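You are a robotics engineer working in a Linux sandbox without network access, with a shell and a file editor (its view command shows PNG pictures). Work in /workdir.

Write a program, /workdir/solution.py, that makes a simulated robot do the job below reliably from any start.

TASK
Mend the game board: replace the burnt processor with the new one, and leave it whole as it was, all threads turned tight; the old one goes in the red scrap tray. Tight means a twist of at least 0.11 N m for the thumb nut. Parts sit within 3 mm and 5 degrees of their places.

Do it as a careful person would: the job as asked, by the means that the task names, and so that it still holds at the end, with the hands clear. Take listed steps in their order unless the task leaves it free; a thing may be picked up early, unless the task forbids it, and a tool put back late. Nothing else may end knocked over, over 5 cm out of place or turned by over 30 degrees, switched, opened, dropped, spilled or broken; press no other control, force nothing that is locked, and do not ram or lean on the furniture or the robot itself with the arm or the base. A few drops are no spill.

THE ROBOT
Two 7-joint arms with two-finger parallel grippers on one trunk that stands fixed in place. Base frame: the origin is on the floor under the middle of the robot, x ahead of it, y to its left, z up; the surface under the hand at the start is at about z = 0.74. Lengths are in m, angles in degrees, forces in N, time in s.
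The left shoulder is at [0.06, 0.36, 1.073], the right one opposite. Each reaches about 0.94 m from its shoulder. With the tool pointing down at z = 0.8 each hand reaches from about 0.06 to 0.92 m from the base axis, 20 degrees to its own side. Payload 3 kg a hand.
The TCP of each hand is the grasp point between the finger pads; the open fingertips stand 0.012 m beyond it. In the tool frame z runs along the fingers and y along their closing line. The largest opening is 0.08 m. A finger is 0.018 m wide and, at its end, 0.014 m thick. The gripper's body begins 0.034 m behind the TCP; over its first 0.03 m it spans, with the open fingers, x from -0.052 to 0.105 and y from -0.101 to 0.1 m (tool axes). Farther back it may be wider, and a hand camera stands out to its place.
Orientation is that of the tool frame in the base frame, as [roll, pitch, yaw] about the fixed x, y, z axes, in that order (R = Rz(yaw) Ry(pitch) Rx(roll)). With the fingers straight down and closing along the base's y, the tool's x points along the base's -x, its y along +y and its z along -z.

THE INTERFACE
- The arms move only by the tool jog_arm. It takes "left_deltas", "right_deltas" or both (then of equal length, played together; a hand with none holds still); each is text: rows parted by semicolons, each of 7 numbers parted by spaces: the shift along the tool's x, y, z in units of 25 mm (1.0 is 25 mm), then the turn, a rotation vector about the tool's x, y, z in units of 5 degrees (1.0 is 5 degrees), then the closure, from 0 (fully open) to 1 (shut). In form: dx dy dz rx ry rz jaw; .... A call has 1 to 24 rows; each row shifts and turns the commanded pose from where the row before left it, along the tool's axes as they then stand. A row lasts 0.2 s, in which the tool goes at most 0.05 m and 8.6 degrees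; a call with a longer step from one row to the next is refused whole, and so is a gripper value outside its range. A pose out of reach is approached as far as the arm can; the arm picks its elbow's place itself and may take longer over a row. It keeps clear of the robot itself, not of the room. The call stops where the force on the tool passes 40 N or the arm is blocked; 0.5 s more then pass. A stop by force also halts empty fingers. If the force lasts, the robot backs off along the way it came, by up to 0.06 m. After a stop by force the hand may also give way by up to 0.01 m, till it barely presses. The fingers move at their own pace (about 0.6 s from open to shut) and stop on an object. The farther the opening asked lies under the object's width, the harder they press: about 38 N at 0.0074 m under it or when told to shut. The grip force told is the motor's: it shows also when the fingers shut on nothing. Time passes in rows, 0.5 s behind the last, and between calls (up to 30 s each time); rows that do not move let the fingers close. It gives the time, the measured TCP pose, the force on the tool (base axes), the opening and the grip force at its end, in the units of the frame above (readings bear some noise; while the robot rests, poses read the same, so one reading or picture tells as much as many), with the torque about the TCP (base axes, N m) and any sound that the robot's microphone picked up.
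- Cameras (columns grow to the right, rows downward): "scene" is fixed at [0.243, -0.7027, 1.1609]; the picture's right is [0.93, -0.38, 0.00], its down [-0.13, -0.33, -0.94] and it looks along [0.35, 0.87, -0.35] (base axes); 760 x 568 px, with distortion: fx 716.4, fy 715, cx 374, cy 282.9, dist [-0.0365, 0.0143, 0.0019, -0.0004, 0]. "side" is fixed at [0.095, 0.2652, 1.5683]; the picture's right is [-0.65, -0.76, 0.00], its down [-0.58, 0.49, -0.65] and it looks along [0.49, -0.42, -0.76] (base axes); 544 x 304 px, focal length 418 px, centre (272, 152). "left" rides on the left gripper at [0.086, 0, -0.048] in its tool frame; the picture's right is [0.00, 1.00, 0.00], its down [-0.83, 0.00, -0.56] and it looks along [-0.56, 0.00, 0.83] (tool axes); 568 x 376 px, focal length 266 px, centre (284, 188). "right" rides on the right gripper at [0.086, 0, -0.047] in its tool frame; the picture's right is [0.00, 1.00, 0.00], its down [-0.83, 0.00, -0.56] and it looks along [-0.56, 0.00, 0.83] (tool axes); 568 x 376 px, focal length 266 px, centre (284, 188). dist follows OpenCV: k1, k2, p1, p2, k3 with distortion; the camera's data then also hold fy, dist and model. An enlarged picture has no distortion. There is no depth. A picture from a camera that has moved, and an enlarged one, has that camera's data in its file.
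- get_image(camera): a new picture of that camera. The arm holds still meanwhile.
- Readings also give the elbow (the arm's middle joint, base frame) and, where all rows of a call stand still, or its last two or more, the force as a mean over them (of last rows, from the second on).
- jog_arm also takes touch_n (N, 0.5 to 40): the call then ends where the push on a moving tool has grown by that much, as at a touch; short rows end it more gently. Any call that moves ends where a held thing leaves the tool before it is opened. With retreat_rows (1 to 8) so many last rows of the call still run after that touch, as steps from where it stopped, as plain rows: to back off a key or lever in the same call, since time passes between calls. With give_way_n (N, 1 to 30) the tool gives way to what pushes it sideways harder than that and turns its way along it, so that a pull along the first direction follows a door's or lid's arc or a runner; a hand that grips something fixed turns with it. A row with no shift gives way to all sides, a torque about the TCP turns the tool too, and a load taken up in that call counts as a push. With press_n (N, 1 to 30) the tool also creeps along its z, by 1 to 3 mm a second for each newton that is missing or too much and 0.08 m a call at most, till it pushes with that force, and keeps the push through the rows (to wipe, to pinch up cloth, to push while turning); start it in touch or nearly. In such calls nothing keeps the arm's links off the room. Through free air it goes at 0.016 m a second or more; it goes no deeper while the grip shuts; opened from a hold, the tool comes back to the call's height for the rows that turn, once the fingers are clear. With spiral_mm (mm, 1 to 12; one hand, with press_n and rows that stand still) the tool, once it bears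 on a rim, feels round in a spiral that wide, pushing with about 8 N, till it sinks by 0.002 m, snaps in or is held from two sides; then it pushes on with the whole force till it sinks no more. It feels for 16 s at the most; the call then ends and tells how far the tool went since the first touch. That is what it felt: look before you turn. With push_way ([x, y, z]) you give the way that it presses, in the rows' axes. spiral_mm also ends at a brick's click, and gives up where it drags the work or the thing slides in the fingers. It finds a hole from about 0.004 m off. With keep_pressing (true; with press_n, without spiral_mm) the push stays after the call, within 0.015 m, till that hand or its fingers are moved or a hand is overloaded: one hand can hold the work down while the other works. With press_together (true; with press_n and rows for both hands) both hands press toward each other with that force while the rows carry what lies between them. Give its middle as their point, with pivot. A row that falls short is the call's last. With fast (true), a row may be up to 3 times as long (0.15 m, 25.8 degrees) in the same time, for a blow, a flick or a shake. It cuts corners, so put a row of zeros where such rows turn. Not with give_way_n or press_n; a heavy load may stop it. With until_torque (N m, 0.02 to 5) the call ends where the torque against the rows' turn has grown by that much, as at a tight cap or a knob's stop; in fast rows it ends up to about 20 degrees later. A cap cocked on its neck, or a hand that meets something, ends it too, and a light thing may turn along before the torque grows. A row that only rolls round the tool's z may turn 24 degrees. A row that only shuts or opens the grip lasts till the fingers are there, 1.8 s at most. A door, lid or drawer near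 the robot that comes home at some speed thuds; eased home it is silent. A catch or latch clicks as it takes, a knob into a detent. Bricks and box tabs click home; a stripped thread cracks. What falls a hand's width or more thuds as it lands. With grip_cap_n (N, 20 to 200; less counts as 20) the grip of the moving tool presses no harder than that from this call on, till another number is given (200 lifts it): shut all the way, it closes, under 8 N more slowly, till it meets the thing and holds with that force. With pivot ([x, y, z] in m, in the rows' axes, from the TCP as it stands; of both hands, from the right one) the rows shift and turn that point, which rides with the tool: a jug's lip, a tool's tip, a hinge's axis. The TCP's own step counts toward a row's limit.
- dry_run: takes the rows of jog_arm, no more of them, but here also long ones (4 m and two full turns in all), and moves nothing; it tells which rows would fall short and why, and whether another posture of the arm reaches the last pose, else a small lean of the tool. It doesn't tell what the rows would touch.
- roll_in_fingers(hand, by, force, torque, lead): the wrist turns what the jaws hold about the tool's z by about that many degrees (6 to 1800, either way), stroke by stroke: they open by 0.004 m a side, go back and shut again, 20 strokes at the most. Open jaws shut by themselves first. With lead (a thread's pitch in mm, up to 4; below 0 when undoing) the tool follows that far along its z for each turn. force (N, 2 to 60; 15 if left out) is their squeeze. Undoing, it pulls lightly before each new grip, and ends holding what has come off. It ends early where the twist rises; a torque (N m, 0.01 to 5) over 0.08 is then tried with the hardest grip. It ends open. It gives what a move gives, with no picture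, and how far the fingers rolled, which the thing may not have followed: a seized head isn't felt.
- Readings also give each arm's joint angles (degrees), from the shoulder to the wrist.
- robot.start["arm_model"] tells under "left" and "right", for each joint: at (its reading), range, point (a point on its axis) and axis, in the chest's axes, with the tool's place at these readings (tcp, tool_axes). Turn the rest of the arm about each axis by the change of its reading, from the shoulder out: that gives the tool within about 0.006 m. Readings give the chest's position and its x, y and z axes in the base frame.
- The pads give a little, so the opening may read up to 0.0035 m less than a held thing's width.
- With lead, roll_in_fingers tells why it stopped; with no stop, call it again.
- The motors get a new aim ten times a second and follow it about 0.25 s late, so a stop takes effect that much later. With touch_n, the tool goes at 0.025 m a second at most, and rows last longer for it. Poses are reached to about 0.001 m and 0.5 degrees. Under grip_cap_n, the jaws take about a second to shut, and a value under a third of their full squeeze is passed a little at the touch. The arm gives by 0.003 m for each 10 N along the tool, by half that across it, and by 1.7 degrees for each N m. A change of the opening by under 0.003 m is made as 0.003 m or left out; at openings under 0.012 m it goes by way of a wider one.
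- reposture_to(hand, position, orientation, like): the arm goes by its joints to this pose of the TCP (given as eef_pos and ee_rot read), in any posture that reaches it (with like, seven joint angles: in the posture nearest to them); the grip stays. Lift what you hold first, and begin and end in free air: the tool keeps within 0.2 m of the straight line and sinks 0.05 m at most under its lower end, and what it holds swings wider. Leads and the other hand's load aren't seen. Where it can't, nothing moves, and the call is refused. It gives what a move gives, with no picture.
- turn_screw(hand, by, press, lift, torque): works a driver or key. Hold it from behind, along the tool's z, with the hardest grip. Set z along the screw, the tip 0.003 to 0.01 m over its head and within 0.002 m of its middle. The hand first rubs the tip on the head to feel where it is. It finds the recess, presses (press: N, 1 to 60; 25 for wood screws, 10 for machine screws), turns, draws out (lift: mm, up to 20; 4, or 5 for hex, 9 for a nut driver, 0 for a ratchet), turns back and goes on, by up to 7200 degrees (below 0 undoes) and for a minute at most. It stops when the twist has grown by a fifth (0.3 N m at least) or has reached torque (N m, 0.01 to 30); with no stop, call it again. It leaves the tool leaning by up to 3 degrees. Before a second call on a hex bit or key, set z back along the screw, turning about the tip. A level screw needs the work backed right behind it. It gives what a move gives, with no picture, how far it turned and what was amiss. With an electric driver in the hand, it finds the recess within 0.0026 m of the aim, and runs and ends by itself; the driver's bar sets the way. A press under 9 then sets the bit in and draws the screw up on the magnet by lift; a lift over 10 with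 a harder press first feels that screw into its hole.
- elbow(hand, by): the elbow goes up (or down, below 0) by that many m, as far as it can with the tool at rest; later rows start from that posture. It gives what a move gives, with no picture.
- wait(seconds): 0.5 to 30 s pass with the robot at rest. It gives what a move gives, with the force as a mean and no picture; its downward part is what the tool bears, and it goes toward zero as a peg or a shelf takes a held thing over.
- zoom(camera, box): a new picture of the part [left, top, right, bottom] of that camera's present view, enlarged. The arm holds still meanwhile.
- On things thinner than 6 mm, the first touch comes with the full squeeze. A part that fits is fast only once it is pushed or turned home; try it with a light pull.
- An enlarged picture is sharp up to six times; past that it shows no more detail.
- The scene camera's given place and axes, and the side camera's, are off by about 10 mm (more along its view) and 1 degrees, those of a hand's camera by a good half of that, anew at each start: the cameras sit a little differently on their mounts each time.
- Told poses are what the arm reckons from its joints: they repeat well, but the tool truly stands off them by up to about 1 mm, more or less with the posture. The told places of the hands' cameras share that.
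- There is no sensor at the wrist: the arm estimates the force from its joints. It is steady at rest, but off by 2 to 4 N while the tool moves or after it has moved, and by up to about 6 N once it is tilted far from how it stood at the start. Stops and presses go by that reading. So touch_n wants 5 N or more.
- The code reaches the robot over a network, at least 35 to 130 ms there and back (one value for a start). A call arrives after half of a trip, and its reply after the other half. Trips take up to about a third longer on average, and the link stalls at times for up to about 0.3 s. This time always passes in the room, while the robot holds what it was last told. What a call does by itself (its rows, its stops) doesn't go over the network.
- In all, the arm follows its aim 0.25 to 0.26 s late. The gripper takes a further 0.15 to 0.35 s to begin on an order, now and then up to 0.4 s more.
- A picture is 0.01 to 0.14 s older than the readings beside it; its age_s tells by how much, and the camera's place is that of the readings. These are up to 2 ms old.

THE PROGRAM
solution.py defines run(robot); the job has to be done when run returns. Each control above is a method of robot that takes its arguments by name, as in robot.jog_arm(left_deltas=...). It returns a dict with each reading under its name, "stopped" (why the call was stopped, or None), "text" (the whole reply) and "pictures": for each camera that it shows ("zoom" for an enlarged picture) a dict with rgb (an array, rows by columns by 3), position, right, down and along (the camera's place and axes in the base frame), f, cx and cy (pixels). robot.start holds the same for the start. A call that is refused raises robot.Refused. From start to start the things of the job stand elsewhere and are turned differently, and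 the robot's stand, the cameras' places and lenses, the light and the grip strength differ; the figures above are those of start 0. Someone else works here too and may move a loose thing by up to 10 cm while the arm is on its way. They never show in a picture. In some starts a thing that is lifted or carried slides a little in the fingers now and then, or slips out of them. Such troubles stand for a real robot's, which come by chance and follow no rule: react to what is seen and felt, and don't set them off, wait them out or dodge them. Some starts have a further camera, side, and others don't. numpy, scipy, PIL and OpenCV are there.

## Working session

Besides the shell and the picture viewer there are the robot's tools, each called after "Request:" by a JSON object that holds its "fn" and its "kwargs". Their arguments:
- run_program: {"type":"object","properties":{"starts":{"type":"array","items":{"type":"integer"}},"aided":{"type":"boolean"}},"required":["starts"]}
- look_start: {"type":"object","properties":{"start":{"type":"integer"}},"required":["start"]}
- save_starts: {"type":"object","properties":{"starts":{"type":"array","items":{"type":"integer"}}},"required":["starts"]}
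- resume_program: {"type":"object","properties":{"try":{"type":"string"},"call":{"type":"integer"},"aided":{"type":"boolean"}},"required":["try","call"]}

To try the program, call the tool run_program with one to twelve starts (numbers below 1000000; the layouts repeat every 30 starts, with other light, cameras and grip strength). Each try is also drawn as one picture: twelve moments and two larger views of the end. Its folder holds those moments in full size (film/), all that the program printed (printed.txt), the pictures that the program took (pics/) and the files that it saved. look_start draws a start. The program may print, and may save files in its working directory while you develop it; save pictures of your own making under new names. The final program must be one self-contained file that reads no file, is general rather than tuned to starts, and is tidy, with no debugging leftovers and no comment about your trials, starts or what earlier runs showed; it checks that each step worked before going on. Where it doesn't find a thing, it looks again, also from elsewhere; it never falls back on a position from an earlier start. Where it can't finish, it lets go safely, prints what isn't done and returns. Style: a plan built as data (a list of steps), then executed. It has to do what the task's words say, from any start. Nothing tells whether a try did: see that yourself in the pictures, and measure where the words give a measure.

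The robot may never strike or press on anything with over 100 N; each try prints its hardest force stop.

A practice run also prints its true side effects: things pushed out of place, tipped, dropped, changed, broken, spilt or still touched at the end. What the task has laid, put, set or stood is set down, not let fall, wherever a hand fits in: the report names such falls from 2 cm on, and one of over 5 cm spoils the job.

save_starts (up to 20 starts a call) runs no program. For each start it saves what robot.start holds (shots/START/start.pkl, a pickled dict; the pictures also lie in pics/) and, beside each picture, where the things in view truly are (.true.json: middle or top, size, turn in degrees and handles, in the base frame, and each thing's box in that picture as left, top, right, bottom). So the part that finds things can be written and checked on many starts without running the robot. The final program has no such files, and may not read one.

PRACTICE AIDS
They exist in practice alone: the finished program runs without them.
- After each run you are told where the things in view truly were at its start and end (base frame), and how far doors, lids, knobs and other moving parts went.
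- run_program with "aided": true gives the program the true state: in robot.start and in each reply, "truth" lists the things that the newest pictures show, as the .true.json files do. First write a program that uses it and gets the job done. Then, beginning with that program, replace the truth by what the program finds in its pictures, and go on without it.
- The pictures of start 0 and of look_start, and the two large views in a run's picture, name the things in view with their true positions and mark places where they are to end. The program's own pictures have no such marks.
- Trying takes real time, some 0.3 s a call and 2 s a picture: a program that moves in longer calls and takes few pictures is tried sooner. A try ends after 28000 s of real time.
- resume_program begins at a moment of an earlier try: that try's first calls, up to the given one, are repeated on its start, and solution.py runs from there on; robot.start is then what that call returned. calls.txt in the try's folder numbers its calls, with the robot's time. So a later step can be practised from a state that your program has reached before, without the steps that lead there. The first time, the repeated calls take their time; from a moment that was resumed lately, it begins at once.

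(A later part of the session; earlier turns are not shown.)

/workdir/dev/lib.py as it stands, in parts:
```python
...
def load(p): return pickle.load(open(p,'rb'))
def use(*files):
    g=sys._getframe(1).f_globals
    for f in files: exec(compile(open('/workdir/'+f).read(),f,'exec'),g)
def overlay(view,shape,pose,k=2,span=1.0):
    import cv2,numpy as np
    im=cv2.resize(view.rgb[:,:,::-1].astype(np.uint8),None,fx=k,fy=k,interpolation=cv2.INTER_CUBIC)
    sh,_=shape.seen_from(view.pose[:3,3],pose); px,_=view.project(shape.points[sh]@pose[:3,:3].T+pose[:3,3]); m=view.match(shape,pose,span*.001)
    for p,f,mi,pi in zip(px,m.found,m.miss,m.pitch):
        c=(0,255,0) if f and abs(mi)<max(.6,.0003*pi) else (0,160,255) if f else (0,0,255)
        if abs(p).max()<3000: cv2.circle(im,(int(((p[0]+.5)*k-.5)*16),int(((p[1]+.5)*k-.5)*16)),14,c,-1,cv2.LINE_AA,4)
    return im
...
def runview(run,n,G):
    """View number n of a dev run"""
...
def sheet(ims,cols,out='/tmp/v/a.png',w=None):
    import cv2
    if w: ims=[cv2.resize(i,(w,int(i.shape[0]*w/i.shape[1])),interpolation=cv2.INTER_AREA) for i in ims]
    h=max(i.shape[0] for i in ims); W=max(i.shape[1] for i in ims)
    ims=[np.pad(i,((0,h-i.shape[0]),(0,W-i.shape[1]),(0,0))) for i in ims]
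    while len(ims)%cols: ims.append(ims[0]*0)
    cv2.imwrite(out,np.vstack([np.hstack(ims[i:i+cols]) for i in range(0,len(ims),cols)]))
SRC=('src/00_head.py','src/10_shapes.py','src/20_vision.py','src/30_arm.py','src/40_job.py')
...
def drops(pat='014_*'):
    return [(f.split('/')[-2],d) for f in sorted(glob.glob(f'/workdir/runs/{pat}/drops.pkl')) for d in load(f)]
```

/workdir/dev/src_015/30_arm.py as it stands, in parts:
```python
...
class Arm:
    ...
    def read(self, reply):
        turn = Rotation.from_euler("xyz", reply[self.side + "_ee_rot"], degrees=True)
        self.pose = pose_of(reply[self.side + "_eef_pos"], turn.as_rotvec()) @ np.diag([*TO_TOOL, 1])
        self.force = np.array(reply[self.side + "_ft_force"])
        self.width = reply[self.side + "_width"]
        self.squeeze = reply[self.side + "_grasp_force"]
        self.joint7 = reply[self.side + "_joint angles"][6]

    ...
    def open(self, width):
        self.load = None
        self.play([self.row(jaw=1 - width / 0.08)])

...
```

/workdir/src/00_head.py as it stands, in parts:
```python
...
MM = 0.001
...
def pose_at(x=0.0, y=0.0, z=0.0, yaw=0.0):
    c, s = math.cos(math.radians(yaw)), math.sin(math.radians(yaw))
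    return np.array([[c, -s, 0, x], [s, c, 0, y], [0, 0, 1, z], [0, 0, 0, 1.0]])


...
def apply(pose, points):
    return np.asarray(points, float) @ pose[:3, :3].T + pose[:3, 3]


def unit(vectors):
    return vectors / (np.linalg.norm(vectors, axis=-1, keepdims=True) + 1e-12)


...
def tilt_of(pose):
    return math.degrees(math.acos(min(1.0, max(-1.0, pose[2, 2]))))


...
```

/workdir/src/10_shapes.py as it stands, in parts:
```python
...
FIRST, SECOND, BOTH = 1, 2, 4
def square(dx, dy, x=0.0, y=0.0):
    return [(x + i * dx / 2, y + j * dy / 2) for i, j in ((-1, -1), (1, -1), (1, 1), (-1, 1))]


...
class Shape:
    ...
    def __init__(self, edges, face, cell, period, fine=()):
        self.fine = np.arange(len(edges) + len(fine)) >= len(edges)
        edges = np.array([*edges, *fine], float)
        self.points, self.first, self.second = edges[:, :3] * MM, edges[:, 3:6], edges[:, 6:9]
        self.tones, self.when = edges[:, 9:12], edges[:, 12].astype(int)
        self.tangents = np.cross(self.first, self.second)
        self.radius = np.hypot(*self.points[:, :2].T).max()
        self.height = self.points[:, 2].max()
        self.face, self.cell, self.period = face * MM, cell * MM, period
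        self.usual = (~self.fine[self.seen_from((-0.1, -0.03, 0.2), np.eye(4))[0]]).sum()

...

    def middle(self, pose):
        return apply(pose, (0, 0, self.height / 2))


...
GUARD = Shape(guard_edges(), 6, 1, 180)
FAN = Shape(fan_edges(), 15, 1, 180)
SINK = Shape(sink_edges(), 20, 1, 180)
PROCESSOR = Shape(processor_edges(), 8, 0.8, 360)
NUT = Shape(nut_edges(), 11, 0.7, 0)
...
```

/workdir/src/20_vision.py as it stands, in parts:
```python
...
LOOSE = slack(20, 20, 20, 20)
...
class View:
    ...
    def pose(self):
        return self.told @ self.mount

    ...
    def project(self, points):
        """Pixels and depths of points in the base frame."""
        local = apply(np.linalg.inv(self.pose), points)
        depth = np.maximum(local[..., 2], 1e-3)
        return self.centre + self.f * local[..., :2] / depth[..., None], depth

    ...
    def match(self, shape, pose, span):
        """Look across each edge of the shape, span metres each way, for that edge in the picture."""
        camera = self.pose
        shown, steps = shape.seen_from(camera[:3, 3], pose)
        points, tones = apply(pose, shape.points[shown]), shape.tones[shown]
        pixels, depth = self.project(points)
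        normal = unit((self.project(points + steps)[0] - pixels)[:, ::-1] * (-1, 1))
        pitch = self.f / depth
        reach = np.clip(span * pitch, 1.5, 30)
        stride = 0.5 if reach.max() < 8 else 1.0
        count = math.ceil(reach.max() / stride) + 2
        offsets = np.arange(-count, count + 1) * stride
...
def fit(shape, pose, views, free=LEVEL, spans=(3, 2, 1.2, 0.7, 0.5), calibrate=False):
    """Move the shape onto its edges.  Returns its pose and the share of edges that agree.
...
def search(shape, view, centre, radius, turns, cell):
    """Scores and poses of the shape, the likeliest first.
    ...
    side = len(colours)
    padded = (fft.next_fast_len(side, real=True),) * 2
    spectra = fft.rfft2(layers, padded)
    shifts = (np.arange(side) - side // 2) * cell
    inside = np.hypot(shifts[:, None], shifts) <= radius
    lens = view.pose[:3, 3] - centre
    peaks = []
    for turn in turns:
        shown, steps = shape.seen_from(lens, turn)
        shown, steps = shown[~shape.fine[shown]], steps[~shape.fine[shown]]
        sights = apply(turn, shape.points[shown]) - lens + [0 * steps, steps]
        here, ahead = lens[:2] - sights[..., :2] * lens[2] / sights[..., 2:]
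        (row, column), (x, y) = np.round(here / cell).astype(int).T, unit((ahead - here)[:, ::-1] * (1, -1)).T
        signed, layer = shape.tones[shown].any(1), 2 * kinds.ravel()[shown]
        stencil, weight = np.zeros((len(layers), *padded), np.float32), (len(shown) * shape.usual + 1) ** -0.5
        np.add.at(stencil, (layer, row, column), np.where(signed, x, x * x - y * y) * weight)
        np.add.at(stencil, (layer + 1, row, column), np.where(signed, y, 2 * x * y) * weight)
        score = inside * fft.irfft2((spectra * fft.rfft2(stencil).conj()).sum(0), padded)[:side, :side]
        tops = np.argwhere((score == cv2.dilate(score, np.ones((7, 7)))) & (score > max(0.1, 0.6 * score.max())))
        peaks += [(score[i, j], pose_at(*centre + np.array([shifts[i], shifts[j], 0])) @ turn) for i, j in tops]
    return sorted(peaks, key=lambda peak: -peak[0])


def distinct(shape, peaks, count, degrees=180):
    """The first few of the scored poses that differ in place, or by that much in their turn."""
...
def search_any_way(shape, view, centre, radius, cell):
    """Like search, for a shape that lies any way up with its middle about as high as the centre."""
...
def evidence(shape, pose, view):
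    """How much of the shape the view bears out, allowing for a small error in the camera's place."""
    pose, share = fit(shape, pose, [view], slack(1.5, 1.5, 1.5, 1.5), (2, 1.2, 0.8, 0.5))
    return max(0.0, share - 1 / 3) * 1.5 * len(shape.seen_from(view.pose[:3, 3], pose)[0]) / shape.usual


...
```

View /tmp/v/a.png

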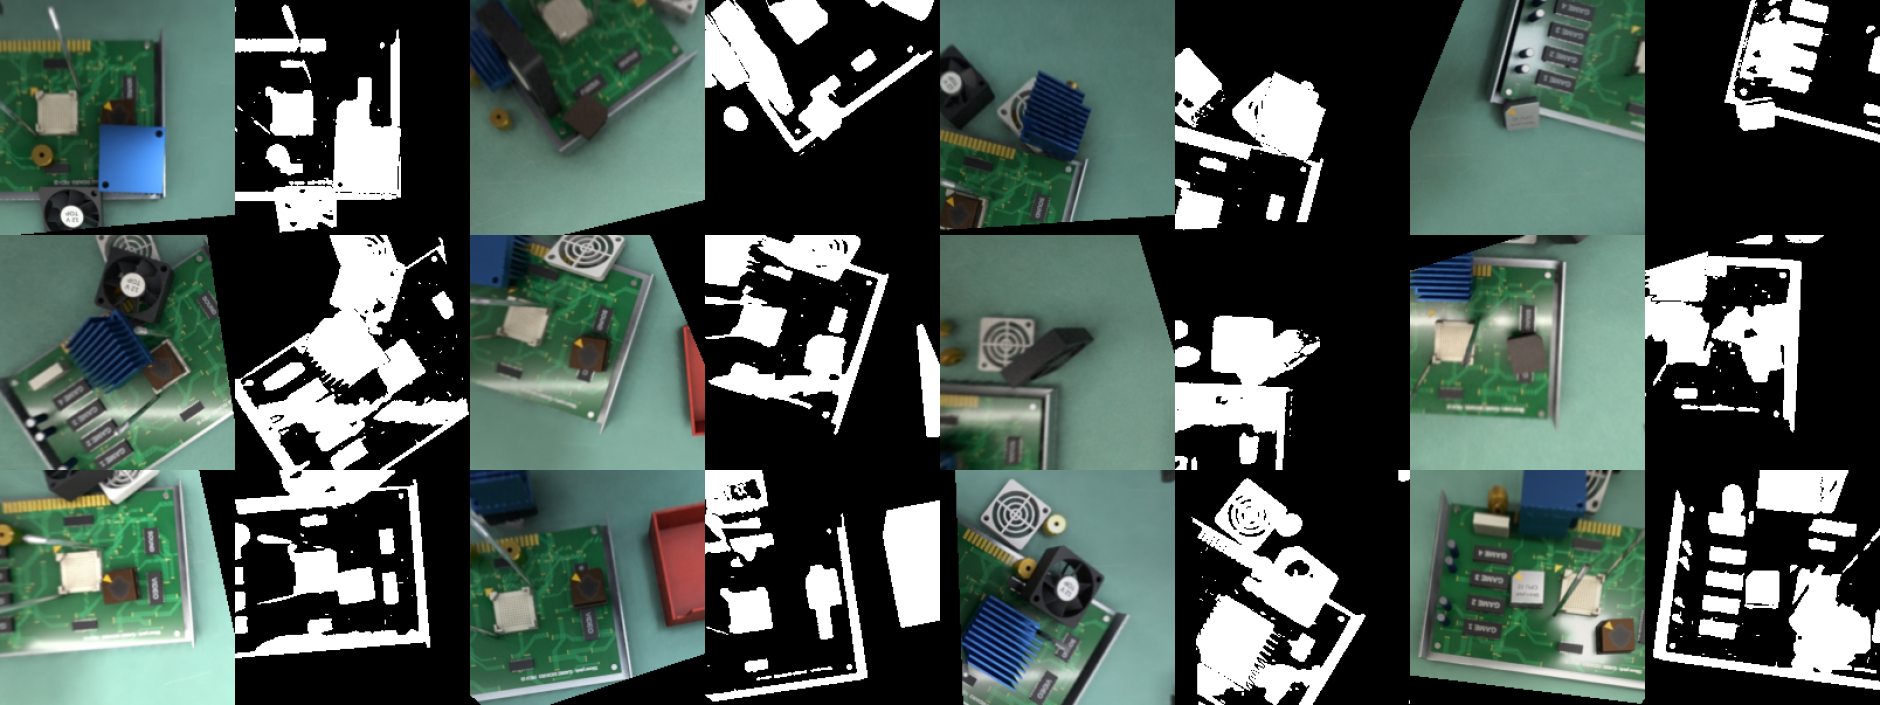

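```bash
cd /workdir/dev; cat > t30.py <<'E'
# coarse stage on wide views, gated by the not-green density
from lib import *
use(*SRC[:3])
SH={'nut':NUT,'guard':GUARD,'fan':FAN,'sink':SINK,'processor':PROCESSOR}
def density(view,shape,points):
    r,g,b=np.moveaxis(cv2.GaussianBlur(view.rgb,(0,0),1)+6,-1,0)
    px,depth=view.project(points)
    m=cv2.GaussianBlur(((g<1.2*r)|(b>1.3*g)).astype(np.float32),(0,0),0.3*shape.radius*view.f/np.median(depth))
    return cv2.remap(m,*px.T[:,None].astype(np.float32),cv2.INTER_LINEAR)[0]
for i,(run,d) in enumerate(drops()):
    kind=d['name'].split()[-1]; rng=np.random.default_rng(i)
    if kind not in sys.argv[1].split(',') and str(i) not in sys.argv[1].split(','): continue
    shape=SH[kind]; t=d['t']; c=np.array(t['centre']); t0=time.time()
    v=runview(run,d['views'][i%3][0],globals())
    cell=max(shape.cell,shape.radius/float(sys.argv[2])); peaks=[]
    o=c+[*rng.uniform(-.017,.017,2),0]; ray=o-v.pose[:3,3]; dz=rng.uniform(-.008,.008)
    for k in (-1,0,1):
        z=c[2]+dz+k*.017
        if z>.742: peaks+=search_any_way(shape,v,o+ray/ray[2]*(z-o[2]),0.03,cell)
    peaks=sorted(peaks,key=lambda p:-p[0])[:20000]
    den=density(v,shape,np.array([shape.middle(p) for _,p in peaks]))
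    out=[]
    for P in (peaks,sorted([(s*w,p) for (s,p),w in zip(peaks,den)],key=lambda p:-p[0])):
        C=distinct(shape,P,30,20); k=cell/MM
        F=[fit(shape,p,[v],LOOSE,(3*k,2.5*k,2*k,1.5*k,k,1,.7))[0] for _,p in C]; E=[evidence(shape,p,v) for p in F]
        px=v.project(c); good=[np.linalg.norm(v.project(shape.middle(p))[0]-px[0])*px[1]/v.f*1e3<4 for p in F]
        b=int(np.argmax(E)); gi=[j for j in range(len(F)) if good[j] and E[j]>.8*max(E)]
        out.append('rank %s best %.2f %s t%.0f junk %.2f'%(gi[0] if gi else None,E[b],'ok' if good[b] else 'BAD',tilt_of(F[b]),max([e for e,g in zip(E,good) if not g]+[0])))
    print(i,kind[:4],'t%d'%t['tilt'],*out,'%.0fs'%(time.time()-t0),sep=' | ',flush=True)
E
L=3,5,15,17,23,25,37,43,55,57,1,60,74,35; timeout 560 python3 t30.py $L 24 > /tmp/o1.txt & timeout 560 python3 t30.py $L 17 > /tmp/o2.txt; wait; cat /tmp/o1.txt; echo; cat /tmp/o2.txt
```

```text
1 | nut | t0 | rank 0 best 0.66 ok t32 junk 0.00 | rank 0 best 0.66 ok t32 junk 0.00 | 1s
3 | fan | t30 | rank 5 best 0.69 ok t30 junk 0.46 | rank 2 best 0.69 ok t30 junk 0.20 | 5s
5 | proc | t7 | rank 7 best 0.59 ok t60 junk 0.59 | rank 6 best 0.55 BAD t60 junk 0.55 | 9s
15 | fan | t90 | rank None best 0.34 BAD t113 junk 0.34 | rank None best 0.34 BAD t67 junk 0.34 | 5s
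17 | proc | t171 | rank None best 0.32 BAD t68 junk 0.32 | rank 0 best 0.43 ok t176 junk 0.20 | 9s
23 | sink | t11 | rank 0 best 0.68 ok t11 junk 0.39 | rank 0 best 0.68 ok t11 junk 0.39 | 3s
25 | proc | t27 | rank None best 0.46 BAD t70 junk 0.46 | rank 0 best 0.68 ok t28 junk 0.65 | 6s
35 | guar | t154 | rank 0 best 0.45 ok t154 junk 0.03 | rank 0 best 0.45 ok t154 junk 0.00 | 4s
37 | sink | t21 | rank None best 0.35 BAD t68 junk 0.35 | rank None best 0.19 BAD t67 junk 0.19 | 5s
43 | proc | t0 | rank None best 0.16 BAD t109 junk 0.16 | rank 0 best 0.73 ok t2 junk 0.39 | 7s
55 | fan | t90 | rank 25 best 0.40 ok t90 junk 0.14 | rank 0 best 0.33 BAD t112 junk 0.33 | 5s
57 | proc | t180 | rank None best 0.37 BAD t114 junk 0.37 | rank None best 0.69 BAD t110 junk 0.69 | 10s
60 | nut | t90 | rank 0 best 0.71 ok t90 junk 0.00 | rank 0 best 0.71 ok t90 junk 0.00 | 1s
74 | nut | t90 | rank 2 best 0.47 ok t87 junk 0.18 | rank 2 best 0.47 ok t87 junk 0.18 | 1s

1 | nut | t0 | rank 0 best 0.66 ok t32 junk 0.00 | rank 0 best 0.66 ok t32 junk 0.00 | 1s
3 | fan | t30 | rank 3 best 0.69 ok t30 junk 0.25 | rank 2 best 0.69 ok t30 junk 0.25 | 3s
5 | proc | t7 | rank 24 best 0.58 ok t60 junk 0.29 | rank None best 0.34 BAD t67 junk 0.34 | 5s
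15 | fan | t90 | rank None best 0.36 BAD t67 junk 0.36 | rank None best 0.47 BAD t67 junk 0.47 | 3s
17 | proc | t171 | rank None best 0.30 BAD t71 junk 0.30 | rank 0 best 0.46 ok t170 junk 0.37 | 5s
23 | sink | t11 | rank 0 best 0.67 ok t11 junk 0.45 | rank 0 best 0.67 ok t11 junk 0.45 | 2s
25 | proc | t27 | rank None best 0.46 BAD t68 junk 0.46 | rank 1 best 0.66 BAD t65 junk 0.66 | 3s
35 | guar | t154 | rank 0 best 0.46 ok t155 junk 0.00 | rank 0 best 0.46 ok t155 junk 0.00 | 3s
37 | sink | t21 | rank None best 0.20 BAD t64 junk 0.20 | rank 14 best 0.26 BAD t68 junk 0.26 | 3s
43 | proc | t0 | rank None best 0.22 BAD t115 junk 0.22 | rank 0 best 0.75 ok t2 junk 0.44 | 3s
55 | fan | t90 | rank 0 best 0.22 ok t80 junk 0.16 | rank 0 best 0.38 ok t90 junk 0.09 | 3s
57 | proc | t180 | rank None best 0.35 BAD t114 junk 0.35 | rank None best 0.70 BAD t111 junk 0.70 | 5s
60 | nut | t90 | rank 0 best 0.71 ok t90 junk 0.00 | rank 0 best 0.71 ok t90 junk 0.00 | 1s
74 | nut | t90 | rank 2 best 0.47 ok t87 junk 0.18 | rank 2 best 0.47 ok t87 junk 0.18 | 1s
```

```bash
cd /workdir; python3 - <<'E'
p='/workdir/src/10_shapes.py'; s=open(p).read()
a=s.index("        self.usual ="); b=s.index("    def middle")
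s=s[:a]+'''        self.usual = self.seen_from((-0.1, -0.03, 0.2), np.eye(4))[2].sum()

    def seen_from(self, eye, pose):
        """The edge points that show, a short step along each with the inside on its left, and their worth."""
        sight = unit(apply(np.linalg.inv(pose), eye) - self.points)
        first, second = ((normals * sight).sum(1) for normals in (self.first, self.second))
        shown = np.flatnonzero(self.when & np.array([0, FIRST, SECOND, BOTH])[(first > 0) + 2 * (second > 0)])
        steps = np.where(first[:, None] > 0, MM, -MM) * self.tangents @ pose[:3, :3].T
        worth = np.clip(np.where(first > 0, first, second) / 0.6, 0.1, 1) * ~self.fine
        return shown, steps[shown], worth[shown]

'''+s[b:]
open(p,'w').write(s)
p='/workdir/src/20_vision.py'; s=open(p).read()
s=s.replace("shown, steps = shape.seen_from(camera[:3, 3], pose)","shown, steps, _ = shape.seen_from(camera[:3, 3], pose)")
s=s.replace('''        shown, steps = shape.seen_from(lens, turn)
        shown, steps = shown[~shape.fine[shown]], steps[~shape.fine[shown]]
''','''        shown, steps, worth = shape.seen_from(lens, turn)
''')
s=s.replace("(len(shown) * shape.usual + 1) ** -0.5","worth / math.sqrt(worth.sum() * shape.usual)")
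s=s.replace("len(shape.seen_from(view.pose[:3, 3], pose)[0]) / shape.usual","shape.seen_from(view.pose[:3, 3], pose)[2].sum() / shape.usual")
open(p,'w').write(s)
p='/workdir/dev/lib.py'; s=open(p).read()
s=s.replace("sh,_=shape.seen_from(view.pose[:3,3],pose)","sh=shape.seen_from(view.pose[:3,3],pose)[0]")
open(p,'w').write(s)
E
cd dev; L=3,5,15,17,23,25,37,43,55,57,1,60,74,35,4,42; timeout 560 python3 t30.py $L 24 > /tmp/o1.txt & timeout 560 python3 t30.py $L 17 > /tmp/o2.txt; wait; cat /tmp/o1.txt; echo; cat /tmp/o2.txt | cut -d'|' -f1,5
```

```text
1 | nut | t0 | rank 0 best 0.61 ok t32 junk 0.00 | rank 0 best 0.61 ok t32 junk 0.00 | 1s
3 | fan | t30 | rank 2 best 0.56 ok t30 junk 0.21 | rank 0 best 0.56 ok t30 junk 0.21 | 6s
4 | sink | t176 | rank 1 best 0.44 ok t176 junk 0.23 | rank 1 best 0.44 ok t176 junk 0.23 | 5s
5 | proc | t7 | rank 2 best 0.38 ok t53 junk 0.38 | rank 2 best 0.38 ok t53 junk 0.38 | 10s
15 | fan | t90 | rank 2 best 0.15 ok t90 junk 0.03 | rank 5 best 0.15 ok t90 junk 0.03 | 6s
17 | proc | t171 | rank 0 best 0.45 ok t176 junk 0.31 | rank 0 best 0.45 ok t176 junk 0.00 | 10s
23 | sink | t11 | rank 0 best 0.72 ok t11 junk 0.41 | rank 0 best 0.72 ok t11 junk 0.41 | 4s
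25 | proc | t27 | rank 0 best 0.69 ok t28 junk 0.56 | rank 0 best 0.75 ok t28 junk 0.41 | 7s
35 | guar | t154 | rank 0 best 0.41 ok t154 junk 0.02 | rank 0 best 0.41 ok t154 junk 0.00 | 5s
37 | sink | t21 | rank None best 0.11 BAD t24 junk 0.11 | rank 7 best 0.25 ok t21 junk 0.17 | 5s
42 | sink | t180 | rank 0 best 0.40 ok t179 junk 0.23 | rank 0 best 0.40 ok t179 junk 0.23 | 5s
43 | proc | t0 | rank 0 best 0.73 ok t2 junk 0.18 | rank 0 best 0.73 ok t2 junk 0.18 | 8s
55 | fan | t90 | rank None best 0.00 ok t132 junk 0.00 | rank 11 best 0.17 ok t90 junk 0.02 | 6s
57 | proc | t180 | rank 0 best 0.51 ok t178 junk 0.49 | rank 0 best 0.51 ok t178 junk 0.39 | 11s
60 | nut | t90 | rank 1 best 0.65 ok t90 junk 0.00 | rank 1 best 0.65 ok t90 junk 0.00 | 1s
74 | nut | t90 | rank 0 best 0.32 ok t98 junk 0.18 | rank 0 best 0.32 ok t98 junk 0.18 | 1s

1 | rank 0 best 0.61 ok t32 junk 0.00 
3 | rank 1 best 0.56 ok t30 junk 0.14 
4 | rank 0 best 0.44 ok t176 junk 0.23 
5 | rank 4 best 0.40 ok t161 junk 0.39 
15 | rank 12 best 0.16 ok t90 junk 0.00 
17 | rank 0 best 0.45 ok t176 junk 0.34 
23 | rank 1 best 0.71 ok t11 junk 0.47 
25 | rank 0 best 0.74 ok t29 junk 0.36 
35 | rank 0 best 0.42 ok t155 junk 0.00 
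37 | rank 2 best 0.69 ok t20 junk 0.09 
42 | rank 0 best 0.40 ok t179 junk 0.23 
43 | rank 0 best 0.76 ok t2 junk 0.51 
55 | rank 10 best 0.18 ok t90 junk 0.01 
57 | rank 0 best 0.52 ok t177 junk 0.37 
60 | rank 1 best 0.65 ok t90 junk 0.00 
74 | rank 0 best 0.32 ok t98 junk 0.18 
```

```bash
cd /workdir/dev; ls ../shots | head -40 | tr '\n' ' '; cat > t32.py <<'E'
from lib import *
import math,os
for s in range(30):
    T={}
    for f in glob.glob(f'/workdir/shots/{s}/pics/*.true.json'):
        j=json.load(open(f)); j=j['things'] if isinstance(j,dict) else j
        for t in j: T[t['name']]=t
    if s==0: print(T['game board leaflet'],T['red scrap tray'],sep='\n')
    st=np.array(T['fan guard']['centre']); L=T.get('game board leaflet')
    r=lambda n: ((np.array(T[n]['centre'])-st)[:2]*1e3).round().astype(int).tolist() if n in T else None
    print(s,(st[:2]*1e3).round(),'psi',T['fan guard']['yaw']+90,'leaf',r('game board leaflet'),L and L['yaw']+90,'scrap',r('red scrap tray'),'spares',r('pink spares tray'),T['pink spares tray']['yaw']+90 if 'pink spares tray' in T else None)
E
python3 t32.py
```

```text
0 1 10 11 12 13 14 15 16 17 18 19 2 20 21 22 23 24 25 26 27 28 29 3 4 5 6 7 8 9 {'name': 'game board leaflet', 'centre': [0.824, -0.029, 0.873], 'size': [0.42, 0.193, 0.265], 'yaw': -78.0, 'tilt': 0, 'foot_top_z': [0.74, 1.005], 'box': [0, 168, 295, 376]}
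{'name': 'red scrap tray', 'centre': [0.587, 0.248, 0.755], 'size': [0.1, 0.096, 0.03], 'yaw': -109.0, 'tilt': 0, 'foot_top_z': [0.74, 0.77], 'box': [289, 21, 419, 146]}
0 [486.   3.] psi 0.0 leaf [338, -32] 12.0 scrap [101, 245] spares [114, -257] 24.0
1 [507. -48.] psi -32.0 leaf [339, -159] 0.0 scrap [101, 238] spares [97, -379] 5.0
2 [506. 129.] psi 34.0 leaf [331, 10] 4.0 scrap [59, 207] spares [42, -346] -21.0
3 [693.  94.] psi -18.0 leaf None None scrap [48, 193] spares [66, -361] -18.0
4 [567.  32.] psi -34.0 leaf [307, -47] -6.0 scrap [38, 240] spares [31, -224] 0.0
5 [665.  38.] psi -3.0 leaf None None scrap [0, 275] spares [-17, -252] 21.0
6 [636.  55.] psi -8.0 leaf [256, -67] 14.0 scrap [-24, 213] spares [-34, -337] -5.0
7 [589.  92.] psi 9.0 leaf [212, -136] 0.0 scrap [-48, 179] spares [-34, -402] -30.0
8 [645. -64.] psi -12.0 leaf None None scrap [52, 233] spares [66, -307] 12.0
9 [722.  41.] psi -5.0 leaf None None scrap [29, 173] spares [24, -356] -3.0
10 [513.  66.] psi -54.0 leaf [362, -47] -9.0 scrap [88, 229] spares [92, -328] 13.0
11 [526. -76.] psi -15.0 leaf [306, -109] 15.0 scrap [67, 279] spares [82, -294] -7.0
12 [644.   7.] psi 4.0 leaf None None scrap [108, 323] spares [102, -237] -18.0
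13 [570.  12.] psi -21.0 leaf [241, -106] 3.0 scrap [41, 206] spares [22, -290] -27.0
14 [554.  35.] psi -31.0 leaf [255, -146] -6.0 scrap [32, 259] spares [50, -291] -8.0
15 [725. 104.] psi 11.0 leaf None None scrap [-3, 190] spares [-18, -330] 28.0
16 [544. 136.] psi 37.0 leaf [313, 35] 10.0 scrap [59, 221] spares [69, -281] -21.0
17 [611. -33.] psi -46.0 leaf None None scrap [-1, 307] spares [-7, -216] -2.0
18 [593.  56.] psi 41.0 leaf [354, -118] -2.0 scrap [95, 304] spares [99, -272] -3.0
19 [653. -61.] psi 22.0 leaf None None scrap [118, 276] spares [91, -248] 6.0
20 [699. -79.] psi -42.0 leaf None None scrap [-11, 242] spares [-4, -299] -15.0
21 [ 458. -135.] psi -3.0 leaf [281, -103] 2.0 scrap [95, 251] spares [87, -271] 32.0
22 [592. -71.] psi -11.0 leaf [276, -94] 8.0 scrap [3, 263] spares [12, -220] 3.0
23 [663. 124.] psi -3.0 leaf [225, 43] 2.0 scrap [-70, 188] spares [-49, -308] 22.0
24 [659. -89.] psi -19.0 leaf None None scrap [40, 260] spares [50, -255] -18.0
25 [ 471. -112.] psi 58.0 leaf [386, 14] 11.0 scrap [130, 342] spares [134, -244] 5.0
26 [609. 103.] psi 0.0 leaf [228, -237] -5.0 scrap [-25, 191] spares [-1, -410] 6.0
27 [644. 123.] psi 49.0 leaf None None scrap [-8, 232] spares [17, -332] -10.0
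28 [612. 126.] psi 17.0 leaf [278, -204] -14.0 scrap [-21, 230] spares [-6, -394] -24.0
29 [559.  11.] psi 16.0 leaf [300, 9] 9.0 scrap [25, 180] spares [47, -322] 11.0
```

```bash
cd /workdir
cd dev; grep -n "board (" ../runs/015_start13/log.txt | awk '{print $2,$3,$5,$6,$7,$8}' | tr '\n' ';' | cut -c1-900; cat > t33.py <<'E'
from lib import *
use(*SRC[:3])
run='015_start13'
L=[l for l in open(f'/workdir/runs/{run}/log.txt') if re.search(r' board \(',l)]
BL=[(0,-20,150,230,14),(-72,-20,6,230,17),(72,-20,6,230,17),(0,0,38,38,20),(9,-82,82,36,18),(-48,-86,9,30,23),(-23,-112,20,10,26),(27,-112,20,10,26),(58,-96,10,22,26)]
ims=[]
for k in map(int,sys.argv[1].split(',')):
    l=L[k]; n=int(l.split()[1]); b=[float(x.lstrip('yt')) for x in re.search(r'board \((.*?)\)',l)[1].split()]
    B=pose_at(*np.array(b[:3])*MM,b[3]); v=runview(run,n,globals()); K=2.5
    im=cv2.resize(v.rgb[:,:,::-1].astype(np.uint8),None,fx=K,fy=K,interpolation=cv2.INTER_CUBIC)
    for x,y,dx,dy,top in BL:
        px=(v.project(apply(B,np.array([(*c,top) for c in square(dx,dy,x,y)])*MM))[0]+.5)*K
        cv2.polylines(im,[px.astype(np.int32)],True,(0,255,255),1)
    ims.append(im[:620,200:1300])
sheet(ims,2,w=950)
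E
python3 t33.py 1,14
```

```text
10.5 8 (566.8 10.7 740.0 y-21.1;24.5 23 (569.6 11.7 740.0 y-21.0;33.9 30 (569.3 11.7 740.1 y-21.0;72.0 46 (569.4 11.6 740.0 y-21.0;103.6 60 (569.1 11.6 740.1 y-21.0;143.7 86 (569.1 11.7 740.2 y-21.0;181.2 101 (569.4 11.8 740.1 y-21.0;211.8 113 (569.2 11.7 740.1 y-21.0;261.6 134 (569.5 11.6 740.1 y-21.0;287.8 158 (569.5 11.7 740.1 y-21.0;313.9 182 (569.4 11.5 740.1 y-21.0;345.7 209 (569.2 11.7 740.3 y-21.0;384.4 238 (567.5 8.4 740.0 y-21.4;396.8 253 (569.5 11.6 740.0 y-21.3;423.0 276 (569.5 11.8 740.0 y-21.3;438.6 290 (569.5 11.8 740.0 y-21.3;458.3 303 (569.5 11.6 740.0 y-21.3;486.8 328 (569.1 11.9 740.2 y-21.0;500.0 340 (569.3 11.9 740.2 y-21.0;520.4 362 (569.3 11.5 740.2 y-21.0;532.2 374 (569.1 11.7 740.2 y-21.0;552.5 395 (569.4 11.9 740.3 y-21.0;564.9 408 (569.3 11.6 740.1 y-21.0;582.7 427 (569.1 11.5 740.2 y-20.9;596.8 439 (568.5 11.8 740.2 y-20.7;633.4 452 (567.3 11.8 740.3 y-20.2;67
```

View /tmp/v/a.png

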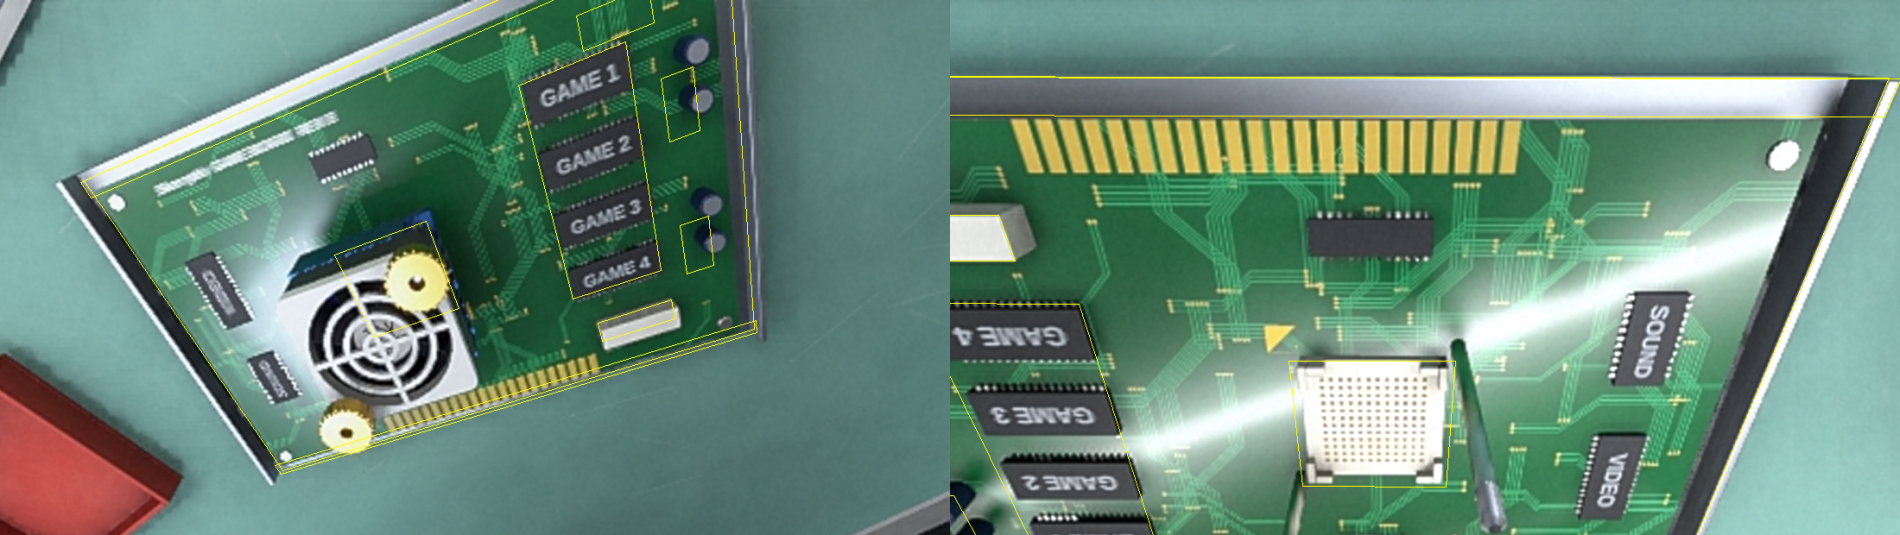

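```bash
cd /workdir && ls && cat build.sh && wc -l src/* && cat src/00_head.py src/10_shapes.py
```

```text
__pycache__
build.sh
dev
pics
runs
shots
solution.py
src
start0
summ.py
#!/bin/sh
# build.sh [dev]
cd /workdir
if [ "$1" = dev ]; then cat src/*.py dev/spy.py $2 > solution.py; else cat src/*.py > solution.py; fi
python3 -m py_compile solution.py && wc -l solution.py
   77 src/00_head.py
  181 src/10_shapes.py
  271 src/20_vision.py
  178 src/30_arm.py
  522 src/40_job.py
   46 src/50_plan.py
 1275 total
"""Replace the burnt processor of the game board and put the cooler back on.

The hand cameras find every part by fitting a model of its edges.  PLAN, near
the end of the file, lists the steps of the job; run() carries them out.
"""
import copy
import math
from dataclasses import dataclass, field

import cv2
import numpy as np
from scipy import fft
from scipy.spatial.transform import Rotation

MM = 0.001
TABLE_Z = 0.74


class Trouble(Exception):
    """A step did not work out."""


# --------------------------------------------------------------------------
# Poses: 4 x 4 matrices, in metres
# --------------------------------------------------------------------------

def pose_at(x=0.0, y=0.0, z=0.0, yaw=0.0):
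    c, s = math.cos(math.radians(yaw)), math.sin(math.radians(yaw))
    return np.array([[c, -s, 0, x], [s, c, 0, y], [0, 0, 1, z], [0, 0, 0, 1.0]])


def pose_of(shift, turn):
    """The pose made of a shift and a rotation vector."""
    pose = np.eye(4)
    pose[:3, :3] = Rotation.from_rotvec(turn).as_matrix()
    pose[:3, 3] = shift
    return pose


def twist_of(pose):
    """Shift and rotation vector of a pose, as six numbers."""
    return np.r_[pose[:3, 3], Rotation.from_matrix(pose[:3, :3]).as_rotvec()]


def between(first, second):
    """The second pose in the frame of the first."""
    return np.linalg.inv(first) @ second


def apply(pose, points):
    return np.asarray(points, float) @ pose[:3, :3].T + pose[:3, 3]


def unit(vectors):
    return vectors / (np.linalg.norm(vectors, axis=-1, keepdims=True) + 1e-12)


def raised(pose, height):
    return pose_at(z=height) @ pose


def yaw_of(pose):
    return math.degrees(math.atan2(-pose[0, 1], pose[1, 1]))


def tilt_of(pose):
    return math.degrees(math.acos(min(1.0, max(-1.0, pose[2, 2]))))


def wrapped(angle, period=360.0):
    return (angle + period / 2) % period - period / 2


def apart(first, second):
    """Level distance between two poses."""
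    return math.hypot(*(first[:2, 3] - second[:2, 3]))



# --------------------------------------------------------------------------
# Models of the parts, in millimetres, with z = 0 at the foot.  An edge point
# is its place, the normals of the two faces that meet there, its tone and
# when it shows.
# --------------------------------------------------------------------------

# Tones: what the inside of an edge has more of than the outside.
LIGHT = np.array([0.58, 0.58, 0.58])
DARK = -LIGHT
GOLD = np.array([0.62, 0.15, -0.77])
BLUE = np.array([0.10, 0.45, 0.89])
RED = np.array([0.72, -0.56, -0.41])
GREEN = np.array([-0.55, 0.80, -0.25])
GREY = -GREEN
ANY = np.zeros(3)

# An edge shows when the camera sees its first face alone, its second face alone, or both.
FIRST, SECOND, BOTH = 1, 2, 4


def square(dx, dy, x=0.0, y=0.0):
    return [(x + i * dx / 2, y + j * dy / 2) for i, j in ((-1, -1), (1, -1), (1, 1), (-1, 1))]


def cut_square(half, cut):
    return [(cut - half, -half), (half, -half), (half, half), (-half, half), (-half, cut - half)]


def ring(radius, gap, x=0.0, y=0.0):
    count = 4 * max(3, round(math.pi * radius / gap / 2))
    radius /= math.cos(math.pi / count)
    return [(x + radius * math.cos(a), y + radius * math.sin(a)) for a in np.arange(count) * 2 * math.pi / count]


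def outward(start, end):
    run = np.subtract(end, start)
    return np.array([run[1], -run[0], 0]) / np.linalg.norm(run)


def spread(start, end, gap):
    count = max(1, round(math.dist(start, end) / gap))
    return [np.add(start, np.subtract(end, start) * (i + 0.5) / count) for i in range(count)]


def line(start, end, z, tone, gap, when=FIRST | BOTH):
    """An edge of a face that looks up, with the inside on its left."""
    return [(*point, z, 0, 0, 1, *outward(start, end), *tone, when) for point in spread(start, end, gap)]


def outline(corners, z, tone, gap=3, when=FIRST | BOTH):
    return [point for start, end in zip(corners, corners[1:] + corners[:1])
            for point in line(start, end, z, tone, gap, when)]


def underside(edges):
    return [(*point[:5], -1, *point[6:]) for point in edges]


def sides(corners, foot, top, tone, gap=3):
    """The silhouette that the upright faces of a prism make."""
    edges = outline(corners, top, tone, gap, SECOND) + underside(outline(corners, foot, tone, gap, SECOND))
    for i, corner in enumerate(corners):
        faces = (*outward(corners[i - 1], corner), *outward(corner, corners[(i + 1) % len(corners)]))
        edges += [(*corner, *z, *faces, *tone, FIRST | SECOND) for z in spread([foot], [top], gap)]
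    return edges


def block(corners, foot, top, tone, gap):
    """The silhouette of a block of one colour."""
    faces = outline(corners, top, tone, gap, FIRST) + underside(outline(corners, foot, tone, gap, FIRST))
    return faces + sides(corners, foot, top, tone, gap)


class Shape:
    """Edge points of a thing.  Its face, at that height, is searched for on a grid of cells."""

    def __init__(self, edges, face, cell, period, fine=()):
        self.fine = np.arange(len(edges) + len(fine)) >= len(edges)
        edges = np.array([*edges, *fine], float)
        self.points, self.first, self.second = edges[:, :3] * MM, edges[:, 3:6], edges[:, 6:9]
        self.tones, self.when = edges[:, 9:12], edges[:, 12].astype(int)
        self.tangents = np.cross(self.first, self.second)
        self.radius = np.hypot(*self.points[:, :2].T).max()
        self.height = self.points[:, 2].max()
        self.face, self.cell, self.period = face * MM, cell * MM, period
        self.usual = self.seen_from((-0.1, -0.03, 0.2), np.eye(4))[2].sum()

    def seen_from(self, eye, pose):
        """The edge points that show, a short step along each with the inside on its left, and their worth."""
        sight = unit(apply(np.linalg.inv(pose), eye) - self.points)
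        first, second = ((normals * sight).sum(1) for normals in (self.first, self.second))
        shown = np.flatnonzero(self.when & np.array([0, FIRST, SECOND, BOTH])[(first > 0) + 2 * (second > 0)])
        steps = np.where(first[:, None] > 0, MM, -MM) * self.tangents @ pose[:3, :3].T
        worth = np.clip(np.where(first > 0, first, second) / 0.6, 0.1, 1) * ~self.fine
        return shown, steps[shown], worth[shown]

    def middle(self, pose):
        return apply(pose, (0, 0, self.height / 2))


STUDS = ((-20, 20), (20, -20))
FRAME = [(x + 3.5 * math.cos(a), y + 3.5 * math.sin(a))
         for i, (x, y) in enumerate(square(43, 43)) for a in np.radians(180 + 90 * i + np.array([0, 45, 90]))]


def stud_holes(z):
    return [point for x, y in STUDS for point in outline(ring(2.75, 1, x, y), z, DARK)]


def board_edges():
    edges = outline(square(135.8, 212.3, 0, -20), 14, GREEN, 4) + outline(square(9.7, 96.1, -63.2, -19.4), 14, GOLD, 2.2)
    chips = [(15.2, 34.4, x, -82.2) for x in (-24, -2, 20, 42)]
    chips += [(23.6, 14.3, -22, 64), (29.6, 14.3, 20, 64), (10.4, 25.6, -46, 0), (10.4, 21.6, 48, -2)]
    for chip in chips:
        edges += outline(square(*chip), 15.2, GREY)
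    for x, y in square(124, 200, 0, -20):
        edges += outline(ring(2.65, 1.5, x, y), 15.5, LIGHT)
    return edges + block(square(9, 30, -48, -86), 14, 23, LIGHT, 3)


def connector_edges():
    return [point for y in -66.22 + 4.46 * np.arange(22)
            for point in line((-67, y - 1.2), (-59, y - 1.2), 14, GOLD, 4)
            + line((-59, y + 1.2), (-67, y + 1.2), 14, GOLD, 4)]


def guard_edges():
    def face(z, rings_z):
        rings = outline(ring(22.5, 2), z, DARK)
        for outer, inner in ((17.65, 15.8), (11.7, 9.85), (5.7, 3.85)):
            rings += outline(ring(outer, 2), rings_z, LIGHT) + outline(ring(inner, 2), rings_z, DARK)
        rings = [point for point in rings if min(map(abs, point[:2])) > 1.6]
        return outline(FRAME, z, LIGHT, 2) + rings + stud_holes(z)

    return face(6, 6) + underside(face(0, 4.5))


def fan_edges():
    top = outline(FRAME, 15, ANY, 2) + outline(ring(23.4, 2), 15, DARK) + outline(ring(9.55, 0.5), 14.5, 0.2 * LIGHT)
    below = outline(FRAME, 0, ANY, 2) + outline(ring(23.4, 2), 0, ANY) + outline(ring(8.6, 1.5), 0, ANY)
    return top + stud_holes(15) + underside(below + stud_holes(0)) + sides(FRAME, 0, 15, DARK, 2)


def sink_edges():
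    edges = underside(outline(square(50, 50), 0, ANY, 4, SECOND) + outline(square(50, 50), 0, BLUE, 2) + stud_holes(0))
    for i in range(11):
        x, low, high = 4.85 * (i - 5), -16 if i > 8 else -25, 16 if i < 2 else 25
        edges += line((x + 0.75, low), (x + 0.75, high), 20, BLUE if i < 10 else ANY, 5)
        edges += line((x - 0.75, high), (x - 0.75, low), 20, BLUE if i > 0 else ANY, 5)
        edges += 4 * line((x - 0.5, low), (x + 0.5, low), 20, ANY, 1)
        edges += 4 * line((x + 0.5, high), (x - 0.5, high), 20, ANY, 1)
    fins = [(-25, -25), (15.3, -25), (25, -16), (25, 25), (-15.3, 25), (-25, 16)]
    return edges + [point for point in sides(fins, 0, 20, ANY) if point[2] > 0]


def processor_edges():
    lid, base = cut_square(13.5, 5.7), cut_square(15, 6.2)
    return (outline(lid, 8, ANY, 1.5) + outline([(-12, -7.4), (-7.4, -12), (-4.2, -4.2)], 8, GOLD, 0.6)
            + underside(outline(base, 0, DARK, 4, SECOND) + outline(base, 0, ANY, 1.5)) + outline(lid, 8, ANY, 4, SECOND))


def nut_edges():
    collar = outline(ring(2.3, 0.4), 0, DARK) + outline(ring(4.2, 1), 0, ANY)
    return outline(ring(2.3, 0.4), 11, DARK) + block(ring(8.6, 1.2), 3, 10.6, GOLD, 1.2) + underside(collar)


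def tray_edges():
    walls = [point for point in block(square(96, 100), 0, 16, RED, 4)
             if point[0] < 47.9 or abs(point[1]) > 36 or point[2] < 16]
    return walls + line((48, -35), (48, 35), 30, RED, 4, FIRST)


BOARD = Shape(board_edges(), 15, 2.5, 360, connector_edges())
GUARD = Shape(guard_edges(), 6, 1, 180)
FAN = Shape(fan_edges(), 15, 1, 180)
SINK = Shape(sink_edges(), 20, 1, 180)
PROCESSOR = Shape(processor_edges(), 8, 0.8, 360)
NUT = Shape(nut_edges(), 11, 0.7, 0)
TRAY = Shape(tray_edges(), 8, 3, 360)
```

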